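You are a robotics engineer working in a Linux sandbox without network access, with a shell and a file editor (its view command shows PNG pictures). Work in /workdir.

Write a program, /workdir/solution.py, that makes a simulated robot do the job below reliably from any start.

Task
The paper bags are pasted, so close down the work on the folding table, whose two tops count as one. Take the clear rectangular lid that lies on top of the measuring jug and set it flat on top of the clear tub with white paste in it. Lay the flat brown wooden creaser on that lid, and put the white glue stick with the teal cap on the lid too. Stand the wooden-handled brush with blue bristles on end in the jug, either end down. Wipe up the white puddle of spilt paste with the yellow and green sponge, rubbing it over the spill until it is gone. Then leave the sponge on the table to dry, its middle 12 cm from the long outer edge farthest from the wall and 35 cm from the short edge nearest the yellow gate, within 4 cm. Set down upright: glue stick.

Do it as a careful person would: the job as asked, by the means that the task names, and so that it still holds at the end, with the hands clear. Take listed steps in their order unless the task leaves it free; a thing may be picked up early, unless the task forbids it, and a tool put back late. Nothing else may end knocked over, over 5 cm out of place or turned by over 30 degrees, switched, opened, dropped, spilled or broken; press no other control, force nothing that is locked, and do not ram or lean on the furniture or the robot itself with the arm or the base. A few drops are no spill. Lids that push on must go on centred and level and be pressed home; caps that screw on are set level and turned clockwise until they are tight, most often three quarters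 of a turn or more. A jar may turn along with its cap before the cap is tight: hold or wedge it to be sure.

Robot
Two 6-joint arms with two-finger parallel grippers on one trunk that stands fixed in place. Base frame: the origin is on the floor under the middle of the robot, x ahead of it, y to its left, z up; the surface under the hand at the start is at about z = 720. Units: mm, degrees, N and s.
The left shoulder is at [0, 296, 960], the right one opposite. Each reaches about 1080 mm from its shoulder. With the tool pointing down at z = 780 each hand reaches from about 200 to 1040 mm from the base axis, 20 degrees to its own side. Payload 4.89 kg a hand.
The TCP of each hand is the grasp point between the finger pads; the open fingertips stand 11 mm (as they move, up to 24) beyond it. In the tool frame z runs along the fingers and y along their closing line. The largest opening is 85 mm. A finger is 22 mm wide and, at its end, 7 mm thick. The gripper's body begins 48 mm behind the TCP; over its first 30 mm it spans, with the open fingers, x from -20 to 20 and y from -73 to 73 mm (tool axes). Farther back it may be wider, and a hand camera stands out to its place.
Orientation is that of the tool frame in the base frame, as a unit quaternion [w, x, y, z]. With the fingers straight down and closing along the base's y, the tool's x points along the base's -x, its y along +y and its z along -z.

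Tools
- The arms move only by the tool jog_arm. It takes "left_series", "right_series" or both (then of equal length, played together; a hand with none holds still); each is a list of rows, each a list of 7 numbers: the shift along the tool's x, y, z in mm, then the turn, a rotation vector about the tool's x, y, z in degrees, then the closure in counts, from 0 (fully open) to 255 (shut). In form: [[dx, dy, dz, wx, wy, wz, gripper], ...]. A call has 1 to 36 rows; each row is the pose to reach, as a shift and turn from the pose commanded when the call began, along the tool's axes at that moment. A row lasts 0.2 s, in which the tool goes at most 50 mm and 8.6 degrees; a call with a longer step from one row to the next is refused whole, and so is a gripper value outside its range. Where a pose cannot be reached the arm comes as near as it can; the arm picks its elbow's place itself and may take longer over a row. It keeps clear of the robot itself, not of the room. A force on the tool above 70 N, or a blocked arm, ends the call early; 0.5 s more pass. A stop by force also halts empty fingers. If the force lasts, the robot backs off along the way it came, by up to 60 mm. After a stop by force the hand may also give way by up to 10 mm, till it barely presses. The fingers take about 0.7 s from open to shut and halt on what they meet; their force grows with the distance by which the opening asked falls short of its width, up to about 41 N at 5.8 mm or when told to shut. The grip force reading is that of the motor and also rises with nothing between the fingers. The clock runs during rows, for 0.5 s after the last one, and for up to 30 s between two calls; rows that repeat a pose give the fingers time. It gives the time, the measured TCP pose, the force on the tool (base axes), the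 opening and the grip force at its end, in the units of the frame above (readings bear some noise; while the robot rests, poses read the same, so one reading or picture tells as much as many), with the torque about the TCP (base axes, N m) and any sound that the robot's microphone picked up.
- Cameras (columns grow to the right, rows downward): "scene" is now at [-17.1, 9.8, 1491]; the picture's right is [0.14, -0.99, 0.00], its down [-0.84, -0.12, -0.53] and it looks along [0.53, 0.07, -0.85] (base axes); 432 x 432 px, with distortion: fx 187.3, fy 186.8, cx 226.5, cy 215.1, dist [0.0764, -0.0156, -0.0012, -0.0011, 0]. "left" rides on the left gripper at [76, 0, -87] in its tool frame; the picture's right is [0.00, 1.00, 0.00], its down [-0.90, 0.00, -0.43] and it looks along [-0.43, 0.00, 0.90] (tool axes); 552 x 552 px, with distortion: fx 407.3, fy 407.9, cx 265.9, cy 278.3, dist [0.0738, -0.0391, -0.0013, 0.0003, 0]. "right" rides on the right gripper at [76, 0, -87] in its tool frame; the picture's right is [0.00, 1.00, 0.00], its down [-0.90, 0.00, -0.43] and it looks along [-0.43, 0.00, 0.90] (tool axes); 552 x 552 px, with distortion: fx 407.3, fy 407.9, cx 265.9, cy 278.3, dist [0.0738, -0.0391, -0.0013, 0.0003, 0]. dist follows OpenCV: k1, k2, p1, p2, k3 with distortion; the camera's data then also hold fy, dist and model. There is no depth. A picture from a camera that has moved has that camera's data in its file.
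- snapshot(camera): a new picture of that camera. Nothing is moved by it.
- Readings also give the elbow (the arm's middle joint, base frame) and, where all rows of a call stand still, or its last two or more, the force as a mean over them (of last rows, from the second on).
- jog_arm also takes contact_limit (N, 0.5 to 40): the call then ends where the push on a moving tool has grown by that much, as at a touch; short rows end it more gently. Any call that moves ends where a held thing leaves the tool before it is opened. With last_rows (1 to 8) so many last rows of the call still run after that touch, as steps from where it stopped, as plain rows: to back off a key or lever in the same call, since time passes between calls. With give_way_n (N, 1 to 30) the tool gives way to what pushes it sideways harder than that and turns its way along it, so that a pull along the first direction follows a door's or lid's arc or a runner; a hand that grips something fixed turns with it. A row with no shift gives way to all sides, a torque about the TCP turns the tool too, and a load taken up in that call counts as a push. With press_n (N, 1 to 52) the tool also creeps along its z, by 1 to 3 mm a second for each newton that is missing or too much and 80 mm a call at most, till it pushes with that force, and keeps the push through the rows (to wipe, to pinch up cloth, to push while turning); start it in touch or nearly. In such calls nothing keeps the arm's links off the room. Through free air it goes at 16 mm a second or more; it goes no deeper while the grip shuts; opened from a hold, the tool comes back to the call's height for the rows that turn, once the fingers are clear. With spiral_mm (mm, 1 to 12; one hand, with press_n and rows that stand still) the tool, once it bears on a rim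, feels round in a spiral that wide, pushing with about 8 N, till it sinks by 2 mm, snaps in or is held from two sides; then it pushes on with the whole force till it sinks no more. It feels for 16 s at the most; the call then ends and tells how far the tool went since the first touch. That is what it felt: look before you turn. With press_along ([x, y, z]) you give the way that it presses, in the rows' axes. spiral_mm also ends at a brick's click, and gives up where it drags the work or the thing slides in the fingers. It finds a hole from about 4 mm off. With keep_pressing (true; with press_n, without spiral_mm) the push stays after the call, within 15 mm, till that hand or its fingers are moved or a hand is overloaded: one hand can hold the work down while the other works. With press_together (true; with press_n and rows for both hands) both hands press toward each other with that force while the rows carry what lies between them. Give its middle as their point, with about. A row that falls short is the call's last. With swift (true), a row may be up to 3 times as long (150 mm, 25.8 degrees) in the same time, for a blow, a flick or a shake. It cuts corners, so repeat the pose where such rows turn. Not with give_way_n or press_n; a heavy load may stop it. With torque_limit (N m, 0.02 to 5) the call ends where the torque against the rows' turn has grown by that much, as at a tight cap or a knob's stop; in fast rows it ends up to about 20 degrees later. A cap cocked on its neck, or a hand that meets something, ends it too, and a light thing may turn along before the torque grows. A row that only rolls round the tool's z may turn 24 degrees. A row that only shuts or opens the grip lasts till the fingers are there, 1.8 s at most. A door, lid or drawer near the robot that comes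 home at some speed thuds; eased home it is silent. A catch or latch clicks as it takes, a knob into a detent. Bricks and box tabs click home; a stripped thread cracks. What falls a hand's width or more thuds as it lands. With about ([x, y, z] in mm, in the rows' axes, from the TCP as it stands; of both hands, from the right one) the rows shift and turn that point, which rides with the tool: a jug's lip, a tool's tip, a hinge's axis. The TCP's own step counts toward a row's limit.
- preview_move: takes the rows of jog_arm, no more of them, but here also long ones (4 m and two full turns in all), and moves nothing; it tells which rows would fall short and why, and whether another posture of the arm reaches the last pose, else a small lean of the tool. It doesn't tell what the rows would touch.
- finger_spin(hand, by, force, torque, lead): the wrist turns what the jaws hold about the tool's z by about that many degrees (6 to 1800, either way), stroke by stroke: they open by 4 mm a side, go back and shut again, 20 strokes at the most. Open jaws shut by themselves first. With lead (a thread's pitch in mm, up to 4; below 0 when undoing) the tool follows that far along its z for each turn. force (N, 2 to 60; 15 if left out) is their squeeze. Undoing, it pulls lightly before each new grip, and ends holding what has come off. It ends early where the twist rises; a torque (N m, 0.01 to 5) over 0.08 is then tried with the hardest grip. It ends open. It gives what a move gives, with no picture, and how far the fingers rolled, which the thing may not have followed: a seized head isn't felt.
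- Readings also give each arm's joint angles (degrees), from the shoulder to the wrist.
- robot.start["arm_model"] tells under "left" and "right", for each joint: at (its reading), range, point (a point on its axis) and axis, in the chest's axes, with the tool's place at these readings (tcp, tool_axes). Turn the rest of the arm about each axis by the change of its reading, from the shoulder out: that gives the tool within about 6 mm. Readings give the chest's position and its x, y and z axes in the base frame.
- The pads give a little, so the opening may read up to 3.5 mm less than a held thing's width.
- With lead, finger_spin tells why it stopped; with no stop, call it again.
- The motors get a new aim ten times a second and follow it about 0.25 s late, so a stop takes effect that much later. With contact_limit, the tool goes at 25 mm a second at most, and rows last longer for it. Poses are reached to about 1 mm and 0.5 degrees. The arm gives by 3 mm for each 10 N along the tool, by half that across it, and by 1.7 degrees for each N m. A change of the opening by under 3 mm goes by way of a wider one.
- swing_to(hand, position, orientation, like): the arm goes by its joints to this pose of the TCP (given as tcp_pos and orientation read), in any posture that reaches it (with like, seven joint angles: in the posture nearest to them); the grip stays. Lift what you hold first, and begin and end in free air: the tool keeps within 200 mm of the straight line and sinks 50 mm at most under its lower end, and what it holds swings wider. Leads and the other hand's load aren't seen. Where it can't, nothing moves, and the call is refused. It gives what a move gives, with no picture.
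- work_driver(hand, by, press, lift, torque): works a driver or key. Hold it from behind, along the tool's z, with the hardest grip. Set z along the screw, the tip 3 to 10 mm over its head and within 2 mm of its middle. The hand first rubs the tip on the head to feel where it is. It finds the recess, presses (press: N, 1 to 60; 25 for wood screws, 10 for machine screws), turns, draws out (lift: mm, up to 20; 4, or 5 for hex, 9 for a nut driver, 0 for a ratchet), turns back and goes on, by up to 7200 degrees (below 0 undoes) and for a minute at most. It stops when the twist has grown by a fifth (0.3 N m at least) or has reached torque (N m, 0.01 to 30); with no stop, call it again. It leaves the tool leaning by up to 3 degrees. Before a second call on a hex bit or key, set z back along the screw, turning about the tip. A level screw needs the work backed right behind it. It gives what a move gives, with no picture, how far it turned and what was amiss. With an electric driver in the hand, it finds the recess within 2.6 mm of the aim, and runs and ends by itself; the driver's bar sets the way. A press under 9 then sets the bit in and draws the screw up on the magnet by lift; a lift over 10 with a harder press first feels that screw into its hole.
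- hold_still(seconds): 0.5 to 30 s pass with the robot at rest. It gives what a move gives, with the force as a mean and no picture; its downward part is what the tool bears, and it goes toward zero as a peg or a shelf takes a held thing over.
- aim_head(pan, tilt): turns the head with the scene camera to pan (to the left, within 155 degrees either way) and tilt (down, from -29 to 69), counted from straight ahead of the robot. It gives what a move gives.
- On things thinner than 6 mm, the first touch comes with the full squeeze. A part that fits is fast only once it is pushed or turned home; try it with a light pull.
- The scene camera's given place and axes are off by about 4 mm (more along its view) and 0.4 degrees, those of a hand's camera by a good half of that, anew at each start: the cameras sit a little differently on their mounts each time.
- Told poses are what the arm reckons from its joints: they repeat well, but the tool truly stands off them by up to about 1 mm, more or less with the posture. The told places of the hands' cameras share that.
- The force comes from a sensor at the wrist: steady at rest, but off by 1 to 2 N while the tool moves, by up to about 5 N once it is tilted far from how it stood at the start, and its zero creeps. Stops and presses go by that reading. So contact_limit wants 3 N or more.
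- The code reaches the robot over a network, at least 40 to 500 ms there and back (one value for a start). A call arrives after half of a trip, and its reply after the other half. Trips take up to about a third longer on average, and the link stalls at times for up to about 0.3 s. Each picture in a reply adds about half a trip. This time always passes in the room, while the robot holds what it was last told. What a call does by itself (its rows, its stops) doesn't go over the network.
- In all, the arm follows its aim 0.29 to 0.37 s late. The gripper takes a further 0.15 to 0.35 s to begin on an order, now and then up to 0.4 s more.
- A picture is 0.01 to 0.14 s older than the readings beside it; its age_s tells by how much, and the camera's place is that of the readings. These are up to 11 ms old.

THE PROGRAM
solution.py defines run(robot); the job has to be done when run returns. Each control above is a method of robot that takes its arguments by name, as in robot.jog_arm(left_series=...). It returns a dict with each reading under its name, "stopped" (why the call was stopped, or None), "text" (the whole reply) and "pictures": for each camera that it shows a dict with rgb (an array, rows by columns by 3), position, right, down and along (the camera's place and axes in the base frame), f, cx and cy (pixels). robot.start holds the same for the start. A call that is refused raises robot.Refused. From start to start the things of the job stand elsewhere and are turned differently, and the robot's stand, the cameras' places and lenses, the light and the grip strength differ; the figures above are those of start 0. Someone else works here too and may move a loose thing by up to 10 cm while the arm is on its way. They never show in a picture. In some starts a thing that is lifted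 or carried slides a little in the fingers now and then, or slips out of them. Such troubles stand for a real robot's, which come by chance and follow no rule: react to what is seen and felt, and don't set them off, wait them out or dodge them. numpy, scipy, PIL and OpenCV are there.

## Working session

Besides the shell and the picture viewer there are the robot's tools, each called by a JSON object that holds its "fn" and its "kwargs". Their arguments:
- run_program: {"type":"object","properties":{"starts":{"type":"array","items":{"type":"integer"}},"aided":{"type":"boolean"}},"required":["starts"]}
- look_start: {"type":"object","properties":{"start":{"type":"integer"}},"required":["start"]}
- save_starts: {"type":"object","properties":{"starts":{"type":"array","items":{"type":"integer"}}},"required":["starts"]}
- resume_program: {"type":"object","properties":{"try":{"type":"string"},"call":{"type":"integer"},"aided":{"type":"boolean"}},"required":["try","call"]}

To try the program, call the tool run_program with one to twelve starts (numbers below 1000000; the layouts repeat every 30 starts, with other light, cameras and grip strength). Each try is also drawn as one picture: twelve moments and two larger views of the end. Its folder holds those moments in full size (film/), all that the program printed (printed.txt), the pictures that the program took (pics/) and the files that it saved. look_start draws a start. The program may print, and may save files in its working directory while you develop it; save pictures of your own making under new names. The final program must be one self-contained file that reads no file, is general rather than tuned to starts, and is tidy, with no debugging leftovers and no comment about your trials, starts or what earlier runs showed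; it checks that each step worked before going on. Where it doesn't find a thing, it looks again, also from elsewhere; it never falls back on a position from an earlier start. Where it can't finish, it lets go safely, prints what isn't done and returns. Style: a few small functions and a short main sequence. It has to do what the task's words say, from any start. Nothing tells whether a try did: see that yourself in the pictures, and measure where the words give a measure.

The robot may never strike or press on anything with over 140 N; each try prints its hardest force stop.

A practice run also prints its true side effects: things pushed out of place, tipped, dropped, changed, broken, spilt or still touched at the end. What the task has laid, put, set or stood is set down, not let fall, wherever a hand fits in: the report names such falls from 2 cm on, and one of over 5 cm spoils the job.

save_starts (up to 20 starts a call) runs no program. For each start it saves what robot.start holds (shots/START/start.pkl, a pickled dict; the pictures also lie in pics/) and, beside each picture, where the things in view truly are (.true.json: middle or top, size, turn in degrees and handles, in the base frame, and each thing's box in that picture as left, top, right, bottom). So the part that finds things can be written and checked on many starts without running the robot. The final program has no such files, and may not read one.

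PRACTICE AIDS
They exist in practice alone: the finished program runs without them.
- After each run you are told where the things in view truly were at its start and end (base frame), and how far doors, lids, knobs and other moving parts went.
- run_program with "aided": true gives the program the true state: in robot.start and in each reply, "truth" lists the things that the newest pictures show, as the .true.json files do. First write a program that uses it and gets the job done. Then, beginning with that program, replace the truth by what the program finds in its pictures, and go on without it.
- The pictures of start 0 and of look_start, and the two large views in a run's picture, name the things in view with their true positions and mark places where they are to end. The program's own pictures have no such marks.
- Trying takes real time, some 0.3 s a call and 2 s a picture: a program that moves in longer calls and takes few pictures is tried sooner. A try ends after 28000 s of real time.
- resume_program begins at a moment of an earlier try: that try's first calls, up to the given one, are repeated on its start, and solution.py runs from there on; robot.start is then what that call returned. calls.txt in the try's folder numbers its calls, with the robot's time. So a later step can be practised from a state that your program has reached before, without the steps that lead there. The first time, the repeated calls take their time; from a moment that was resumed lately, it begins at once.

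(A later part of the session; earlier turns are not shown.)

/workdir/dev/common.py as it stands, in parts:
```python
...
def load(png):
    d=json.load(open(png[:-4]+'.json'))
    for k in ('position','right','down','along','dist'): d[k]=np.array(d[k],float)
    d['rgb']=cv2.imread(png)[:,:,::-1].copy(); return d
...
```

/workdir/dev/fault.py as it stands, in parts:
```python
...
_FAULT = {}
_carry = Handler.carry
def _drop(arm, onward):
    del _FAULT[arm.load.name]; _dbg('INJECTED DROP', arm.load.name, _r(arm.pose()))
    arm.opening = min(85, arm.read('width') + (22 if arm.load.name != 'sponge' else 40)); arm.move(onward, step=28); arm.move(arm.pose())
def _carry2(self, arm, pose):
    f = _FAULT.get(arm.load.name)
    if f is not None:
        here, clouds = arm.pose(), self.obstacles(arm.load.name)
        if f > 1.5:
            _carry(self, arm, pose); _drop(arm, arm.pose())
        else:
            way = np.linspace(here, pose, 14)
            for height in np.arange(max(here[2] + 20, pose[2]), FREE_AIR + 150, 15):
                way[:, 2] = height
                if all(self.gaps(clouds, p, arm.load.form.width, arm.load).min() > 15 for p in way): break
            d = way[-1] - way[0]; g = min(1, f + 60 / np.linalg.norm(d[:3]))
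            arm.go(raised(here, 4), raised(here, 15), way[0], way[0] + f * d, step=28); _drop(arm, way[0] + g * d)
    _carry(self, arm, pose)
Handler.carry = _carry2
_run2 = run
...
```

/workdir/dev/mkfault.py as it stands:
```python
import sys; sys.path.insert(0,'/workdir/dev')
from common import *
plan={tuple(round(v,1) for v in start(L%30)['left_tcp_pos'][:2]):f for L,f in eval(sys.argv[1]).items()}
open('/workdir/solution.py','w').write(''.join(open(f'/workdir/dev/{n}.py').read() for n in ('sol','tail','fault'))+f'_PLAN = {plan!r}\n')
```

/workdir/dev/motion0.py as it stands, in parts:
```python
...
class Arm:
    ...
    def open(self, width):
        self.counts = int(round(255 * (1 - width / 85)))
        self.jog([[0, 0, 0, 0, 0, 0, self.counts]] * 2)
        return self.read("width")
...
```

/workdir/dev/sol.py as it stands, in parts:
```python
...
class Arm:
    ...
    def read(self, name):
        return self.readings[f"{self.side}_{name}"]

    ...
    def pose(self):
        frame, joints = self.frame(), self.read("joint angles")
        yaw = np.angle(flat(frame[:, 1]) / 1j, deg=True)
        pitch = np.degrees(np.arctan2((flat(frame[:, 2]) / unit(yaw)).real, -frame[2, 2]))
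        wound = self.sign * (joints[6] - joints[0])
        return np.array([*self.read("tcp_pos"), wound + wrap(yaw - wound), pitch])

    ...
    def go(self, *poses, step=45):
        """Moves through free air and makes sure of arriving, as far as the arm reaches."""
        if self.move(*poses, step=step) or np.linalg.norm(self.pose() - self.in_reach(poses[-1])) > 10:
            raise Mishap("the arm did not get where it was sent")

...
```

```bash
cd /workdir/dev; python - <<'E'
s=open('fault.py').read()
a=s.index("def _carry2"); b=s.index("Handler.carry = _carry2")
s=s[:a]+'''def _carry2(self, arm, pose):
    f = _FAULT.get(arm.load.name)
    if f is not None:
        if f > 1.5:
            _carry(self, arm, pose); _drop(arm, arm.pose())
        else:
            got = []
            arm.go = lambda *p, **k: got.extend(p)
            _carry(self, arm, pose); del arm.go
            k = 3 + int(f * 17); k2 = k + 1
            while k2 < len(got) - 1 and np.linalg.norm((got[k2] - got[k - 1])[:3]) < 50: k2 += 1
            arm.go(*got[:k], step=28); _drop(arm, got[min(k2, len(got) - 1)])
    _carry(self, arm, pose)
'''+s[b:]
open('fault.py','w').write(s)
E
cp sol.py sol_v6.py; cd ..; python dev/mkfault.py "{0:{'glue stick':0.3,'brush':0.5},1:{'glue stick':0.1,'sponge':0.4},3:{'glue stick':0.5,'creaser':0.3},10:{'glue stick':0.4,'brush':0.15},5:{'brush':0.8,'lid':0.3},15:{'brush':0.65,'creaser':0.6},8:{'brush':0.3,'glue stick':0.2},21:{'lid':0.5,'glue stick':0.6}}" && python -c "import solution"
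```

```text
(no output)
```

{"fn": "run_program", "kwargs": {"starts": [0,1,3,10,5,15,8,21], "aided": true}}

```text
start 0: the program ran to its end; ended at 647 s after 266 calls; force stops 0; side effects: none; picture: runs/021_start0/film.png
truly, at the start (base frame, mm): tub lid middle [593.0, -364.0, 868.0], turned 67.0 degrees; paste tub middle [646.0, 68.0, 747.0], turned -173.0 degrees; wooden creaser middle [626.0, 226.0, 724.0], turned 30.0 degrees; glue stick middle [854.0, 260.0, 768.0], turned 28.0 degrees; paste brush middle [557.0, -116.0, 726.0], turned -148.0 degrees; measuring jug middle [599.0, -351.0, 792.0], turned 67.0 degrees; sponge middle [385.0, -2.0, 736.0]; folding table top [761.0, 150.0, 720.0], turned -90.0 degrees
truly, at the end (base frame, mm): tub lid middle [650.0, 66.0, 777.0], turned -172.0 degrees; paste tub middle [646.0, 67.0, 747.0], turned -173.0 degrees; wooden creaser middle [620.0, 62.0, 781.0], turned -59.0 degrees; glue stick middle [704.0, 47.0, 825.0], turned -16.0 degrees; paste brush middle [626.0, -383.0, 822.0], turned 165.0 degrees; measuring jug middle [596.0, -359.0, 792.0], turned 72.0 degrees; sponge middle [453.0, -102.0, 736.0]; folding table top [761.0, 150.0, 720.0], turned -90.0 degrees
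[0] fault {'glue stick': 0.3, 'brush': 0.5}
[87] Trying again: the lid slipped out of the fingers
[138] Trying again: the fingers missed the lid
[164] Trying again: the fingers missed the lid
[197] Trying again: the fingers missed the lid
[223] Trying again: the fingers missed the lid
[254] Trying again: the fingers missed the lid
[280] Trying again: the fingers missed the lid
[408] Trying again: the glue stick slipped out of the fingers
[480] Trying again: the brush slipped out of the fingers
[508] Trying again: the brush slipped out of the fingers

start 1: the program ran to its end; ended at 361 s after 159 calls; force stops 0; side effects: none; picture: runs/021_start1/film.png
truly, at the start (base frame, mm): tub lid middle [549.0, -307.0, 868.0], turned -95.0 degrees; paste tub middle [740.0, 144.0, 747.0], turned 83.0 degrees; wooden creaser middle [677.0, 383.0, 724.0], turned 93.0 degrees; glue stick middle [876.0, 407.0, 768.0], turned -14.0 degrees; paste brush middle [528.0, -64.0, 726.0], turned -142.0 degrees; measuring jug middle [548.0, -322.0, 792.0], turned -95.0 degrees; sponge middle [507.0, 139.0, 736.0]; folding table top [811.0, 200.0, 720.0], turned -90.0 degrees
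truly, at the end (base frame, mm): tub lid middle [742.0, 144.0, 777.0], turned -97.0 degrees; paste tub middle [740.0, 144.0, 747.0], turned 83.0 degrees; wooden creaser middle [750.0, 172.0, 781.0], turned 136.0 degrees; glue stick middle [733.0, 112.0, 825.0], turned -108.0 degrees; paste brush middle [584.0, -306.0, 823.0], turned 180.0 degrees; measuring jug middle [547.0, -322.0, 792.0], turned -95.0 degrees; sponge middle [505.0, -52.0, 736.0]; folding table top [811.0, 200.0, 720.0], turned -90.0 degrees
[0] fault {'glue stick': 0.1, 'sponge': 0.4}
[148] Trying again: the glue stick slipped out of the fingers
[254] Trying again: the sponge slipped out of the fingers

start 3: the program ran to its end; ended at 644 s after 257 calls; force stops 0; side effects: glue stick tipped; glue stick was dropped, not set down; picture: runs/021_start3/film.png
truly, at the start (base frame, mm): tub lid middle [672.0, -358.0, 868.0], turned -59.0 degrees; paste tub middle [880.0, -36.0, 747.0], turned -2.0 degrees; wooden creaser middle [563.0, 361.0, 724.0], turned 56.0 degrees; glue stick middle [717.0, 148.0, 768.0], turned -35.0 degrees; paste brush middle [516.0, -77.0, 726.0], turned 14.0 degrees; measuring jug middle [680.0, -371.0, 792.0], turned -59.0 degrees; sponge middle [623.0, 84.0, 736.0]; folding table top [861.0, 150.0, 720.0], turned -90.0 degrees
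truly, at the end (base frame, mm): tub lid middle [880.0, -50.0, 777.0], turned -2.0 degrees; paste tub middle [880.0, -37.0, 747.0], turned -2.0 degrees; wooden creaser middle [851.0, -44.0, 781.0], turned 113.0 degrees; glue stick middle [918.0, 185.0, 734.0], turned -91.0 degrees; paste brush middle [703.0, -357.0, 823.0], turned 2.0 degrees; measuring jug middle [678.0, -371.0, 792.0], turned -59.0 degrees; sponge middle [561.0, -103.0, 736.0]; folding table top [861.0, 150.0, 720.0], turned -90.0 degrees
[0] fault {'glue stick': 0.5, 'creaser': 0.3}
[118] Trying again: the creaser slipped out of the fingers
[198] Trying again: the glue stick slipped out of the fingers
[241] Trying again: the fingers missed the glue stick
[278] Trying again: the fingers missed the glue stick
[317] Trying again: the fingers missed the glue stick
[353] Trying again: the fingers missed the glue stick
[392] Trying again: the fingers missed the glue stick
[429] Trying again: the fingers missed the glue stick
[470] Trying again: the fingers missed the glue stick
[479] Not done: glue stick on the lid (it did not work in several tries)
[505] Trying again: the fingers missed the brush

start 10: the program ran to its end; ended at 762 s after 263 calls; force stops 0; side effects: glue stick tipped; picture: runs/021_start10/film.png
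truly, at the start (base frame, mm): tub lid middle [583.0, -321.0, 868.0], turned -75.0 degrees; paste tub middle [688.0, 37.0, 747.0], turned 57.0 degrees; wooden creaser middle [588.0, 380.0, 724.0], turned 163.0 degrees; glue stick middle [767.0, 296.0, 768.0], turned -60.0 degrees; paste brush middle [388.0, -330.0, 726.0], turned -61.0 degrees; measuring jug middle [587.0, -335.0, 792.0], turned -75.0 degrees; sponge middle [450.0, -24.0, 736.0]; folding table top [761.0, 100.0, 720.0], turned -90.0 degrees
truly, at the end (base frame, mm): tub lid middle [686.0, 39.0, 777.0], turned -122.0 degrees; paste tub middle [688.0, 37.0, 747.0], turned 58.0 degrees; wooden creaser middle [675.0, 16.0, 781.0], turned 143.0 degrees; glue stick middle [796.0, 161.0, 733.0], turned -148.0 degrees; paste brush middle [625.0, -308.0, 826.0], turned -163.0 degrees; measuring jug middle [587.0, -335.0, 792.0], turned -75.0 degrees; sponge middle [452.0, -152.0, 736.0]; folding table top [761.0, 100.0, 720.0], turned -90.0 degrees
[0] fault {'glue stick': 0.4, 'brush': 0.15}
[152] Trying again: the glue stick slipped out of the fingers
[193] Trying again: the glue stick did not come down where it should
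[250] Trying again: the glue stick did not come down where it should
[311] Trying again: the glue stick did not come down where it should
[381] Trying again: the glue stick did not come down where it should
[453] Trying again: the glue stick did not come down where it should
[519] Trying again: the glue stick did not come down where it should
[577] Trying again: the glue stick did not come down where it should
[595] Not done: glue stick on the lid (it did not work in several tries)
[624] Trying again: the brush slipped out of the fingers

start 5: the program ran to its end; ended at 1109 s after 484 calls; force stops 0; side effects: none; picture: runs/021_start5/film.png
truly, at the start (base frame, mm): tub lid middle [624.0, -325.0, 868.0], turned -63.0 degrees; paste tub middle [680.0, -29.0, 747.0], turned -12.0 degrees; wooden creaser middle [624.0, 459.0, 724.0], turned -118.0 degrees; glue stick middle [765.0, 129.0, 768.0], turned 78.0 degrees; paste brush middle [502.0, -282.0, 726.0], turned 86.0 degrees; measuring jug middle [631.0, -338.0, 792.0], turned -63.0 degrees; sponge middle [674.0, 141.0, 736.0]; folding table top [811.0, 150.0, 720.0], turned -90.0 degrees
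truly, at the end (base frame, mm): tub lid middle [752.0, -228.0, 723.0], turned -32.0 degrees; paste tub middle [680.0, -28.0, 747.0], turned -12.0 degrees; wooden creaser middle [624.0, 459.0, 724.0], turned -118.0 degrees; glue stick middle [765.0, 129.0, 768.0], turned 78.0 degrees; paste brush middle [654.0, -315.0, 824.0], turned 17.0 degrees; measuring jug middle [629.0, -338.0, 792.0], turned -63.0 degrees; sponge middle [502.0, -98.0, 736.0]
[0] fault {'brush': 0.8, 'lid': 0.3}
[77] Trying again: the lid slipped out of the fingers
[102] Trying again: the fingers missed the lid
[121] Trying again: the fingers missed the lid
[160] Trying again: the fingers missed the lid
[178] Trying again: the fingers missed the lid
[219] Trying again: the fingers missed the lid
[238] Trying again: the fingers missed the lid
[277] Trying again: the fingers missed the lid
[281] Not done: lid on the tub (it did not work in several tries)
[318] Trying again: the fingers missed the lid
[358] Trying again: the fingers missed the lid
[397] Trying again: the fingers missed the lid
[436] Trying again: the fingers missed the lid
[475] Trying again: the fingers missed the lid
[516] Trying again: the fingers missed the lid
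[555] Trying again: the fingers missed the lid
[594] Trying again: the fingers missed the lid
[598] Not done: lid on the tub (it did not work in several tries)
[598] Not done: creaser on the lid (the lid is not on the tub)
[636] Trying again: the fingers missed the lid
[676] Trying again: the fingers missed the lid
[717] Trying again: the fingers missed the lid
[757] Trying again: the fingers missed the lid
[795] Trying again: the fingers missed the lid
[834] Trying again: the fingers missed the lid
[874] Trying again: the fingers missed the lid
[918] Trying again: the fingers missed the lid
[922] Not done: lid on the tub (it did not work in several tries)
[922] Not done: glue stick on the lid (the lid is not on the tub)
[948] Trying again: the brush slipped out of the fingers
[974] Trying again: the brush slipped out of the fingers

start 15: the program ran to its end; ended at 359 s after 148 calls; force stops 0; side effects: none; picture: runs/021_start15/film.png
truly, at the start (base frame, mm): tub lid middle [648.0, -187.0, 868.0], turned -68.0 degrees; paste tub middle [750.0, 92.0, 747.0], turned -76.0 degrees; wooden creaser middle [635.0, 329.0, 724.0], turned -100.0 degrees; glue stick middle [674.0, 225.0, 768.0], turned -99.0 degrees; paste brush middle [483.0, -266.0, 726.0], turned -111.0 degrees; measuring jug middle [653.0, -201.0, 792.0], turned -68.0 degrees; sponge middle [572.0, 92.0, 736.0]; folding table top [811.0, 150.0, 720.0], turned -90.0 degrees
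truly, at the end (base frame, mm): tub lid middle [755.0, 94.0, 777.0], turned -77.0 degrees; paste tub middle [750.0, 92.0, 747.0], turned -76.0 degrees; wooden creaser middle [759.0, 65.0, 781.0], turned -50.0 degrees; glue stick middle [717.0, 142.0, 825.0], turned -25.0 degrees; paste brush middle [682.0, -176.0, 822.0], turned -163.0 degrees; measuring jug middle [653.0, -201.0, 792.0], turned -68.0 degrees; sponge middle [502.0, -97.0, 736.0]; folding table top [811.0, 150.0, 720.0], turned -90.0 degrees
[0] fault {'brush': 0.65, 'creaser': 0.6}
[124] Trying again: the creaser slipped out of the fingers
[218] Trying again: the brush slipped out of the fingers

start 8: the program ran to its end; ended at 560 s after 223 calls; force stops 0; side effects: none; picture: runs/021_start8/film.png
truly, at the start (base frame, mm): tub lid middle [708.0, -108.0, 868.0], turned -77.0 degrees; paste tub middle [778.0, 146.0, 747.0], turned 144.0 degrees; wooden creaser middle [719.0, 357.0, 724.0], turned 176.0 degrees; glue stick middle [862.0, 342.0, 768.0], turned -27.0 degrees; paste brush middle [529.0, -140.0, 726.0], turned -51.0 degrees; measuring jug middle [711.0, -122.0, 792.0], turned -77.0 degrees; sponge middle [559.0, 65.0, 736.0]; folding table top [861.0, 200.0, 720.0], turned -90.0 degrees
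truly, at the end (base frame, mm): tub lid middle [780.0, 146.0, 777.0], turned 143.0 degrees; paste tub middle [778.0, 146.0, 747.0], turned 144.0 degrees; wooden creaser middle [761.0, 158.0, 781.0], turned 136.0 degrees; glue stick middle [838.0, 130.0, 825.0], turned -7.0 degrees; paste brush middle [749.0, -129.0, 827.0], turned -30.0 degrees; measuring jug middle [712.0, -122.0, 792.0], turned -77.0 degrees; sponge middle [554.0, -45.0, 736.0]; folding table top [861.0, 200.0, 720.0], turned -90.0 degrees
[0] fault {'brush': 0.3, 'glue stick': 0.2}
[154] Trying again: the glue stick slipped out of the fingers
[216] Trying again: the brush slipped out of the fingers
[252] Trying again: the jug was not found
[301] Trying again: the jug was not found
[352] Trying again: the jug was not found
[406] Trying again: the jug was not found

start 21: the program ran to its end; ended at 357 s after 151 calls; force stops 0; side effects: none; picture: runs/021_start21/film.png
truly, at the start (base frame, mm): tub lid middle [542.0, -351.0, 868.0], turned 76.0 degrees; paste tub middle [689.0, -29.0, 747.0], turned -97.0 degrees; wooden creaser middle [833.0, 290.0, 724.0], turned -129.0 degrees; glue stick middle [624.0, 385.0, 768.0], turned -73.0 degrees; paste brush middle [370.0, -291.0, 726.0], turned 70.0 degrees; measuring jug middle [545.0, -337.0, 792.0], turned 76.0 degrees; sponge middle [366.0, 89.0, 736.0]; folding table top [761.0, 150.0, 720.0], turned -90.0 degrees
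truly, at the end (base frame, mm): tub lid middle [690.0, -33.0, 777.0], turned -96.0 degrees; paste tub middle [692.0, -29.0, 747.0], turned -95.0 degrees; wooden creaser middle [691.0, -7.0, 781.0], turned 138.0 degrees; glue stick middle [661.0, -87.0, 825.0], turned 106.0 degrees; paste brush middle [573.0, -360.0, 823.0], turned -15.0 degrees; measuring jug middle [544.0, -337.0, 792.0], turned 76.0 degrees; sponge middle [456.0, -101.0, 736.0]; folding table top [761.0, 150.0, 720.0], turned -90.0 degrees
[0] fault {'lid': 0.5, 'glue stick': 0.6}
[77] Trying again: the lid slipped out of the fingers
[182] Trying again: the glue stick slipped out of the fingers
```

```bash
cd /workdir; awk '/\[6[0-9]\]|\[7[0-9]\]|\[8[0-9]\]|\[9[0-9]\]|\[1[0-6][0-9]\]/' runs/021_start0/debug.txt | cut -c1-230 | head -110
```

```text
[60]     #21 r 4 rows  -> [598.8, -309.4, 1060.2, 81.1, -13.2] F [0.3, 0.2, 0.4] w 85.2 0.0  
[60]   PIC 8 #22 find/close_up/look
[60] spot lid form0 score 1.83 [593.2, -367.0, 865.0, 66.7, 0.0]
[60] true_camera [1.8, 1.5, 0.0]
[65]     #23 r 12 rows  -> [667.1, 78.2, 985.1, 29.9, -7.2] F [0.1, 0.1, 0.7] w 85.2 0.1  
[65]   PIC 9 #24 find/close_up/look
[65] spot tub form0 score 2.09 [645.5, 67.5, 720.0, 7.3, 0.0]
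[69]     #25 r 14 rows  -> [645.1, -375.8, 1057.9, -8.9, -12.8] F [0.9, 0.1, 0.6] w 85.2 0.0  
[69]   PIC 10 #26 find/close_up/look
[69] spot lid form0 score 1.86 [591.8, -365.1, 865.0, 66.7, 0.0]
[69] plan_grip lid right cost 992 [532.1, -339.3, 892.6, -113.3, 0.0] gaps [ inf  10.  inf  inf 138.  inf  inf   6.] w2
[75]     #27 r 18 rows  -> [532.2, -338.7, 943.1, -113.3, -0.1] F [-0.1, -0.1, 0.5] w 25.7 0.0  
[75]   PIC 11 #28 put/pick/approach
[75] still_there lid True [(1.34, 1.2)]
[80]     #29 r 10 rows {'contact_limit': 4} -> [532.4, -339.4, 891.6, -113.3, -0.1] F [-0.2, -0.7, 1.3] w 25.7 0.3 stopped in row 10 (right hand): the force on the tool changed by as much as was asked; the commanded pose now  
[80] feel_down -0.5
[81]     #30 r 2 rows  -> [532.4, -339.4, 891.7, -113.3, -0.1] F [0.3, -0.1, 1.0] w 25.7 0.0  
[83]     #31 r 2 rows  -> [532.4, -339.4, 892.0, -113.3, -0.1] F [0.4, 0.3, 1.8] w 2.4 34.8  
[87]     #32 r 24 rows  -> [601.1, -144.6, 836.4, -44.3, -0.3] F [-0.4, 0.4, 0.6] w 0.0 32.9 stopped in row 17 (right hand): the held thing left the tool; the commanded pose is now the measured one 
[87] PRINT Trying again: the lid slipped out of the fingers
[89]     #33 r 2 rows  -> [601.3, -145.2, 836.0, -44.7, -0.3] F [0.2, 0.3, 0.3] w 25.9 0.0  
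[90]     #34 r 3 rows  -> [601.4, -145.3, 885.9, -44.7, -0.3] F [-0.3, -0.3, 0.2] w 25.9 0.1  
[94]     #35 r 14 rows  -> [669.4, 81.2, 984.0, 29.7, -7.1] F [0.6, 0.2, 0.4] w 85.2 0.0  
[94]   PIC 12 #36 find/close_up/look
[94] spot tub form0 score 2.09 [645.3, 67.2, 720.0, 7.4, 0.0]
[94] spot lid NONE
[97]     #37 r 7 rows  -> [698.5, -82.9, 1004.0, 17.3, -13.0] F [0.6, 0.4, 1.3] w 85.2 0.1  
[97]   PIC 13 #38 find/close_up/look
[97] spot lid form0 score 1.87 [654.4, -103.9, 720.0, 131.1, 0.0]
[97] plan_grip lid left cost 704 [703.4, -61.1, 747.6, -48.9, 0.0] gaps [ 26. 151. 125.  inf  28.  inf  inf  90.] w2
[102]     #39 r 14 rows  -> [418.1, -457.9, 1079.6, -0.2, -0.1] F [0.4, 0.4, 0.8] w 85.2 0.1  
[107]     #40 l 20 rows  -> [625.1, -150.2, 977.4, -121.7, -13.0] F [0.3, 0.1, 1.1] w 85.2 0.0  
[107]   PIC 14 #41 find/close_up/look
[107] spot lid form0 score 1.81 [655.0, -101.5, 720.0, 130.9, 0.0]
[114]     #42 l 24 rows  -> [679.4, -62.4, 978.0, 44.1, -13.0] F [-0.3, 0.1, -0.1] w 85.2 0.0  
[116]     #43 l 4 rows  -> [683.5, -55.6, 978.5, 58.1, -13.2] F [-1.1, -0.2, 0.3] w 85.2 0.1  
[116]   PIC 15 #44 find/close_up/look
[116] spot lid form0 score 1.37 [655.8, -103.0, 720.0, 130.7, 0.0]
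[116] true_camera [0.4, 0.7, 0.0]
[121]     #45 l 14 rows  -> [696.1, 49.1, 978.6, -19.6, -13.2] F [0.2, 0.4, 0.3] w 85.2 0.2  
[121]   PIC 16 #46 find/close_up/look
[121] spot tub form0 score 2.09 [644.1, 67.0, 720.0, 7.1, 0.0]
[124]     #47 l 7 rows  -> [678.5, -117.5, 984.2, -31.5, -7.1] F [-0.1, 0.3, 0.2] w 85.2 0.0  
[124]   PIC 17 #48 find/close_up/look
[124] spot lid form0 score 1.90 [653.9, -103.8, 720.0, 130.9, 0.0]
[124] plan_grip lid left cost 674 [703.1, -61.3, 747.6, -49.1, 0.0] gaps [ 27. 150. 126.  inf  28.  inf  inf  90.] w2
[128]     #49 l 9 rows  -> [703.4, -61.1, 796.8, -49.0, -0.0] F [0.1, 0.1, 0.2] w 25.7 0.1  
[128]   PIC 18 #50 put/pick/approach
[128] still_there lid True [(1.42, 1.6)]
[132]     #51 l 10 rows {'contact_limit': 4} -> [703.6, -60.9, 750.0, -49.0, 0.0] F [0.0, -0.5, 1.9] w 25.9 0.2 stopped in row 8 (left hand): the force on the tool changed by as much as was asked; the commanded pose now li 
[132] feel_down 2.9
[133]     #52 l 2 rows  -> [703.5, -60.9, 750.1, -49.0, 0.0] F [-0.2, 0.0, 1.0] w 25.9 0.0  
[135]     #53 l 2 rows  -> [703.5, -60.8, 750.3, -49.0, -0.0] F [-0.2, -0.1, 0.8] w 0.0 33.2  
[136]     #54 l 2 rows  -> [703.5, -60.9, 750.4, -49.0, -0.0] F [-0.2, -0.1, 0.3] w 25.9 0.1  
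[138]     #55 l 3 rows  -> [703.3, -61.3, 800.2, -49.0, -0.0] F [-0.5, 0.1, 0.2] w 25.9 0.1  
[138] PRINT Trying again: the fingers missed the lid
[141]     #56 l 11 rows  -> [694.9, 48.6, 978.1, -20.1, -12.9] F [-0.5, 0.1, 0.6] w 85.2 0.0  
[141]   PIC 19 #57 find/close_up/look
[141] spot tub form0 score 2.09 [644.0, 67.0, 720.0, 7.2, 0.0]
[141] spot lid NONE
[146]     #58 l 15 rows  -> [420.1, 460.0, 1080.3, -0.3, 0.2] F [-0.5, 0.0, 0.0] w 85.2 0.1  
[149]     #59 r 14 rows  -> [706.2, -87.9, 977.5, 16.6, -12.9] F [0.8, 0.4, 0.8] w 85.2 0.0  
[149]   PIC 20 #60 find/close_up/look
[149] spot lid form0 score 1.30 [653.8, -101.6, 720.0, 130.4, 0.0]
[149] plan_grip lid right cost 766 [604.3, -143.7, 747.6, 130.4, 0.0] gaps [ 56.  65.  inf  inf  20. 150.  inf  32.] w2
[149]   PIC 21 #61 find/close_up/look
[149] spot lid form0 score 1.35 [653.8, -101.6, 720.0, 130.5, 0.0]
[149] plan_grip lid right cost 766 [604.4, -143.8, 747.6, 130.5, 0.0] gaps [ 56.  66.  inf  inf  20. 150.  inf  32.] w2
[157]     #62 r 22 rows  -> [603.4, -144.0, 798.8, 130.5, -0.1] F [0.7, 0.2, 0.7] w 25.9 0.1  
[157]   PIC 22 #63 put/pick/approach
[157] still_there lid True [(1.13, 3.5)]
[161]     #64 r 10 rows {'contact_limit': 4} -> [604.6, -143.7, 753.4, 130.5, 0.3] F [0.1, -0.2, 1.7] w 25.9 0.1 stopped in row 4 (right hand): the force on the tool changed by as much as was asked; the commanded pose now l 
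[161] feel_down 6.3
[162]     #65 r 2 rows  -> [604.6, -143.6, 753.4, 130.5, 0.3] F [0.3, 0.1, 1.4] w 25.9 0.0  
[164]     #66 r 4 rows  -> [604.6, -143.8, 803.3, 130.5, 0.3] F [0.5, -0.3, -0.1] w 25.9 0.0  
[164] PRINT Trying again: the fingers missed the lid
[169]     #67 r 20 rows  -> [667.0, 81.1, 983.8, 29.5, -7.0] F [0.4, 0.5, 0.7] w 85.2 0.1  
[169]   PIC 23 #68 find/close_up/look
[169] spot tub form0 score 2.09 [645.6, 67.2, 720.0, 7.4, 0.0]
[169] spot lid NONE
```

View /workdir/runs/021_start0/film.png

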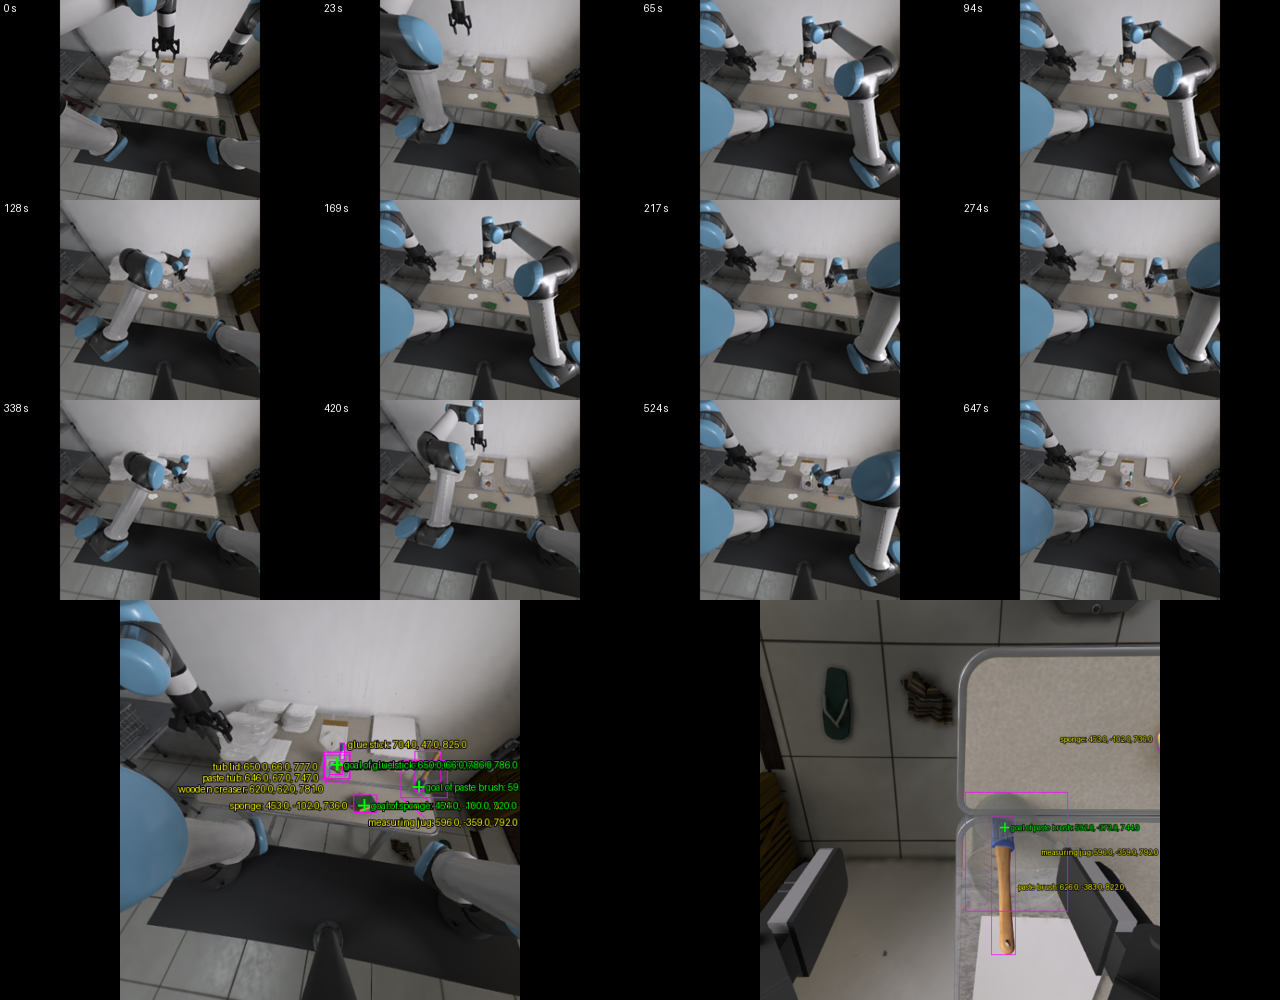

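```bash
cd /workdir; grep -n -E "feel_down|PRINT|plan_grip|spot lid form|w 0\.0|w 2\.[0-9] |INJ" runs/021_start0/debug.txt | cut -c1-200 | sed -n 18,64p; echo; grep -n -E "feel_down|PRINT|plan_grip|spot lid form|w 0\.0|w 2\.[0-9] |INJ|still" runs/021_start5/debug.txt | cut -c1-200 | head -60
```

```text
77:[124] plan_grip lid left cost 674 [703.1, -61.3, 747.6, -49.1, 0.0] gaps [ 27. 150. 126.  inf  28.  inf  inf  90.] w2
82:[132] feel_down 2.9
84:[135]     #53 l 2 rows  -> [703.5, -60.8, 750.3, -49.0, -0.0] F [-0.2, -0.1, 0.8] w 0.0 33.2  
87:[138] PRINT Trying again: the fingers missed the lid
95:[149] spot lid form0 score 1.30 [653.8, -101.6, 720.0, 130.4, 0.0]
96:[149] plan_grip lid right cost 766 [604.3, -143.7, 747.6, 130.4, 0.0] gaps [ 56.  65.  inf  inf  20. 150.  inf  32.] w2
98:[149] spot lid form0 score 1.35 [653.8, -101.6, 720.0, 130.5, 0.0]
99:[149] plan_grip lid right cost 766 [604.4, -143.8, 747.6, 130.5, 0.0] gaps [ 56.  66.  inf  inf  20. 150.  inf  32.] w2
104:[161] feel_down 6.3
107:[164] PRINT Trying again: the fingers missed the lid
114:[172] spot lid form0 score 1.33 [653.7, -101.6, 720.0, 130.4, 0.0]
115:[172] plan_grip lid left cost 1103 [703.2, -59.4, 747.6, -49.6, 0.0] gaps [ 25. 150. 125.  inf  27.  inf  inf  91.] w2
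119:[181] spot lid form0 score 1.87 [652.3, -105.6, 720.0, 130.4, 0.0]
120:[181] plan_grip lid left cost 1075 [701.8, -63.5, 747.6, -49.6, 0.0] gaps [ 27. 147. 127.  inf  27.  inf  inf  89.] w2
125:[190] feel_down 3.3
127:[193]     #78 l 2 rows  -> [700.8, -63.1, 750.6, -49.8, -0.3] F [-0.3, 0.6, 0.6] w 0.0 33.3  
130:[197] PRINT Trying again: the fingers missed the lid
138:[208] spot lid form0 score 1.35 [652.6, -101.9, 720.0, 129.8, 0.0]
139:[208] plan_grip lid right cost 1169 [602.6, -143.5, 747.6, 129.8, 0.0] gaps [ 56.  63.  inf  inf  20. 148.  inf  34.] w2
141:[208] spot lid form0 score 1.31 [652.7, -102.0, 720.0, 129.7, 0.0]
142:[208] plan_grip lid right cost 1170 [602.7, -143.5, 747.6, 129.7, 0.0] gaps [ 57.  63.  inf  inf  20. 148.  inf  34.] w2
147:[220] feel_down 6.3
150:[223] PRINT Trying again: the fingers missed the lid
157:[231] spot lid form0 score 1.35 [652.7, -102.0, 720.0, 129.8, 0.0]
158:[231] plan_grip lid left cost 1504 [702.6, -60.4, 747.6, -50.2, 0.0] gaps [ 26. 147. 127.  inf  26.  inf  inf  90.] w2
162:[240] spot lid form0 score 1.91 [651.2, -105.9, 720.0, 129.8, 0.0]
163:[240] plan_grip lid left cost 1475 [701.1, -64.3, 747.6, -50.2, 0.0] gaps [ 28. 144. 129.  inf  27.  inf  inf  88.] w2
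168:[248] feel_down 3.1
170:[251]     #103 l 2 rows  -> [700.5, -63.5, 750.6, -50.2, -0.3] F [-0.5, 0.5, 0.0] w 0.0 32.6  
173:[254] PRINT Trying again: the fingers missed the lid
181:[266] spot lid form0 score 1.37 [651.2, -102.5, 720.0, 129.7, 0.0]
182:[266] plan_grip lid right cost 1570 [601.2, -144.0, 747.6, 129.7, 0.0] gaps [ 56.  61.  inf  inf  20. 147.  inf  34.] w2
184:[266] spot lid form0 score 1.37 [651.4, -102.5, 720.0, 129.7, 0.0]
185:[266] plan_grip lid right cost 1568 [601.4, -144.0, 747.6, 129.7, 0.0] gaps [ 56.  61.  inf  inf  20. 148.  inf  34.] w2
190:[278] feel_down 6.5
193:[280] PRINT Trying again: the fingers missed the lid
200:[288] spot lid form0 score 1.33 [651.3, -102.5, 720.0, 129.7, 0.0]
201:[288] plan_grip lid left cost 1904 [701.3, -61.0, 747.6, -50.3, 0.0] gaps [ 26. 146. 126.  inf  25.  inf  inf  91.] w2
205:[298] spot lid form0 score 1.89 [650.3, -106.5, 720.0, 129.6, 0.0]
206:[304]     #124 l 16 rows  -> [650.1, -106.6, 775.9, 30.0, -0.1] F [0.1, 0.2, 0.9] w 0.0 25.4  
207:[307]     #125 l 14 rows {'contact_limit': 4} -> [650.7, -106.8, 753.3, 30.0, -0.2] F [-0.9, 0.1, 1.0] w 0.0 25.4 stopped in row 8 (left hand): the force on the tool changed by as much as was aske
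208:[307] feel_down 2.6
209:[309]     #126 l 6 rows {'press_n': 5} -> [665.1, -132.6, 751.3, 30.0, 0.1] F [-1.4, 0.3, 2.0] w 0.0 24.7  
210:[310]     #127 l 2 rows  -> [665.3, -132.4, 751.3, 30.0, 0.0] F [-1.3, -0.7, 2.0] w 0.0 25.3  
211:[312]     #128 l 3 rows  -> [665.5, -132.1, 800.8, 30.0, -0.1] F [-0.4, 0.2, -0.3] w 0.0 24.8  
215:[320] spot lid form0 score 1.35 [651.9, -103.5, 720.0, 129.4, 0.0]
216:[320] plan_grip lid left cost 1905 [702.2, -62.2, 747.6, -50.6, 0.0] gaps [ 28. 145. 129.  inf  27.  inf  inf  89.] w2

1:[0] PRINT fault {'brush': 0.8, 'lid': 0.3}
18:[21] spot lid form0 score 1.94 [623.7, -326.0, 865.0, 116.8, 0.0]
26:[41] spot lid form0 score 1.96 [623.2, -325.9, 865.0, 117.0, 0.0]
27:[41] plan_grip lid right cost 996 [681.1, -296.4, 892.6, -63.0, 0.0] gaps [134.   9.  inf  inf 138.  inf  inf   7.] w2
30:[46] spot lid form0 score 1.82 [623.6, -325.4, 865.0, 117.0, 0.0]
34:[54] spot lid form0 score 1.92 [623.6, -326.2, 865.0, 117.0, 0.0]
41:[62] spot lid form0 score 1.95 [623.7, -326.1, 865.0, 117.0, 0.0]
42:[62] plan_grip lid right cost 996 [681.7, -296.6, 892.6, -63.0, 0.0] gaps [134.   9.  inf  inf 138.  inf  inf   7.] w2
45:[66] still_there lid True [(1.57, 0.9)]
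47:[70] feel_down 0.0
49:[73]     #31 r 2 rows  -> [682.3, -297.1, 892.9, -62.8, 0.1] F [-0.1, 1.0, 1.3] w 2.4 37.5  
50:[76]     #32 r 9 rows  -> [685.5, -199.5, 914.9, -47.9, -0.2] F [-0.3, 0.0, 0.0] w 2.4 37.8  
51:[76] INJECTED DROP lid [685.5, -199.5, 914.9, -47.9, -0.2]
53:[77] PRINT Trying again: the lid slipped out of the fingers
62:[86] spot lid form0 score 1.45 [743.2, -210.5, 720.0, 143.0, 0.0]
65:[90] spot lid form0 score 1.53 [744.1, -211.6, 720.0, 142.8, 0.0]
66:[90] plan_grip lid right cost 700 [783.4, -159.9, 747.6, -37.2, 0.0] gaps [ 40.  96.  inf 155. 139. 126.  inf  27.] w2
68:[90] spot lid form0 score 1.52 [744.1, -211.7, 720.0, 142.8, 0.0]
69:[90] plan_grip lid right cost 700 [783.4, -159.9, 747.6, -37.2, 0.0] gaps [ 40.  96.  inf 155. 139. 126.  inf  28.] w2
72:[96] still_there lid True [(1.29, 1.6), (0.39, 10.5)]
74:[100] feel_down 4.1
77:[102] PRINT Trying again: the fingers missed the lid
84:[109] spot lid form0 score 1.53 [744.0, -211.3, 720.0, 142.8, 0.0]
85:[109] plan_grip lid right cost 1100 [783.3, -159.5, 747.6, -37.2, 0.0] gaps [ 40.  97.  inf 155. 139. 126.  inf  27.] w2
87:[109] spot lid form0 score 1.53 [744.0, -211.3, 720.0, 142.8, 0.0]
88:[109] plan_grip lid right cost 1100 [783.3, -159.5, 747.6, -37.2, 0.0] gaps [ 40.  96.  inf 155. 139. 126.  inf  27.] w2
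91:[115] still_there lid True [(1.35, 1.7), (0.46, 10.8)]
93:[119] feel_down 4.4
96:[121] PRINT Trying again: the fingers missed the lid
103:[128] spot lid form0 score 1.57 [743.8, -211.6, 720.0, 143.0, 0.0]
104:[128] plan_grip lid right cost 1500 [782.9, -159.7, 747.6, -37.0, 0.0] gaps [ 40.  96.  inf 154. 139. 127.  inf  27.] w2
106:[128] spot lid form0 score 1.57 [743.8, -211.6, 720.0, 142.9, 0.0]
107:[136]     #63 r 24 rows  -> [744.0, -210.1, 775.4, -120.2, -0.3] F [0.0, 1.2, 0.3] w 0.0 32.7  
108:[139]     #64 r 14 rows {'contact_limit': 4} -> [744.0, -211.2, 751.3, -120.3, -0.0] F [0.5, 1.1, 0.4] w 0.0 34.1 stopped in row 9 (right hand): the force on the tool changed by as much as was ask
109:[139] feel_down 0.6
110:[141]     #65 r 6 rows {'press_n': 5} -> [758.8, -237.1, 751.1, -120.3, -0.1] F [-1.1, 3.2, 5.3] w 0.0 34.3  
111:[142]     #66 r 2 rows  -> [758.8, -237.1, 751.1, -120.3, -0.1] F [-1.0, 3.1, 5.1] w 0.0 33.7  
112:[144]     #67 r 4 rows  -> [758.9, -237.8, 799.4, -120.2, 0.4] F [0.0, 1.0, -0.2] w 0.0 32.9  
115:[149] spot lid form0 score 1.61 [751.4, -229.6, 720.0, 148.1, 0.0]
116:[149] plan_grip lid right cost 698 [785.8, -174.4, 747.6, -31.9, 0.0] gaps [ 40.  81.  inf  inf 121.  inf  inf  27.] w2
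119:[153] still_there lid True [(1.42, 1.7), (0.47, 10.0)]
121:[157] feel_down 4.2
124:[160] PRINT Trying again: the fingers missed the lid
131:[166] spot lid form0 score 1.72 [751.2, -229.9, 720.0, 148.1, 0.0]
132:[166] plan_grip lid right cost 1098 [785.6, -174.7, 747.6, -31.9, 0.0] gaps [ 40.  81.  inf  inf 121.  inf  inf  27.] w2
134:[166] spot lid form0 score 1.73 [751.4, -229.8, 720.0, 148.0, 0.0]
135:[166] plan_grip lid right cost 1098 [785.8, -174.6, 747.6, -32.0, 0.0] gaps [ 40.  81.  inf  inf 121.  inf  inf  27.] w2
138:[172] still_there lid True [(1.43, 2.0), (0.46, 10.7)]
140:[175] feel_down 4.0
143:[178] PRINT Trying again: the fingers missed the lid
150:[185] spot lid form0 score 1.69 [750.9, -229.7, 720.0, 148.0, 0.0]
151:[185] plan_grip lid right cost 1498 [785.4, -174.6, 747.6, -32.0, 0.0] gaps [ 40.  81.  inf  inf 121.  inf  inf  27.] w2
153:[185] spot lid form0 score 1.70 [750.9, -229.7, 720.0, 148.0, 0.0]
154:[195]     #90 r 28 rows  -> [750.5, -229.5, 775.9, -150.3, 0.0] F [0.2, 1.2, 1.0] w 0.0 34.8  
155:[197]     #91 r 14 rows {'contact_limit': 4} -> [751.5, -229.5, 751.2, -149.7, 0.1] F [0.8, 1.5, 1.1] w 0.0 33.6 stopped in row 8 (right hand): the force on the tool changed by as much as was aske
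156:[197] feel_down 0.5
157:[199]     #92 r 6 rows {'press_n': 5} -> [722.1, -230.1, 751.3, -149.7, -0.1] F [2.2, 0.8, 4.2] w 0.0 33.9  
158:[200]     #93 r 2 rows  -> [722.1, -230.1, 751.3, -149.7, -0.1] F [2.2, 0.9, 4.1] w 0.0 34.3  
159:[202]     #94 r 4 rows  -> [720.8, -230.2, 798.8, -149.7, 0.1] F [0.0, 0.9, -0.6] w 0.0 34.5  
162:[208] spot lid form0 score 1.74 [742.8, -225.6, 720.0, 147.6, 0.0]
```

```bash
cd /workdir/dev; cat pick.py; grep PIC ../runs/021_start5/debug.txt | sed -n 10,24p
```

```text
from common import *
import sys
cols,size=int(sys.argv[1]),int(sys.argv[2]); ims=[]
for a in sys.argv[3:]:
    run,idx=a.split(':'); L=log(run)
    for i in map(int,idx.split(',')):
        e=L[i]; im=cv2.resize(e['pic']['rgb'][:,:,::-1],(size,size),interpolation=cv2.INTER_AREA).copy()
        cv2.putText(im,f"{run[4:]} {i} {e['tag']}",(4,16),0,0.5,(0,255,255),1); ims.append(im)
while len(ims)%cols: ims.append(np.zeros_like(ims[0]))
cv2.imwrite('/workdir/dev/a.png',np.vstack([np.hstack(ims[i:i+cols]) for i in range(0,len(ims),cols)]))
[58]   PIC 9 #24 find/close_up/look
[62]   PIC 10 #26 find/close_up/look
[66]   PIC 11 #28 put/pick/approach
[83]   PIC 12 #37 find/close_up/look
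[86]   PIC 13 #39 find/close_up/look
[90]   PIC 14 #41 find/close_up/look
[90]   PIC 15 #42 find/close_up/look
[96]   PIC 16 #44 put/pick/approach
[106]   PIC 17 #49 find/close_up/look
[109]   PIC 18 #51 find/close_up/look
[109]   PIC 19 #52 find/close_up/look
[115]   PIC 20 #54 put/pick/approach
[125]   PIC 21 #59 find/close_up/look
[128]   PIC 22 #61 find/close_up/look
[128]   PIC 23 #62 find/close_up/look
```

```bash
cd /workdir/dev; python pick.py 3 520 021_start5:10,14,16 021_start0:13,17,18
```

```text
(no output)
```

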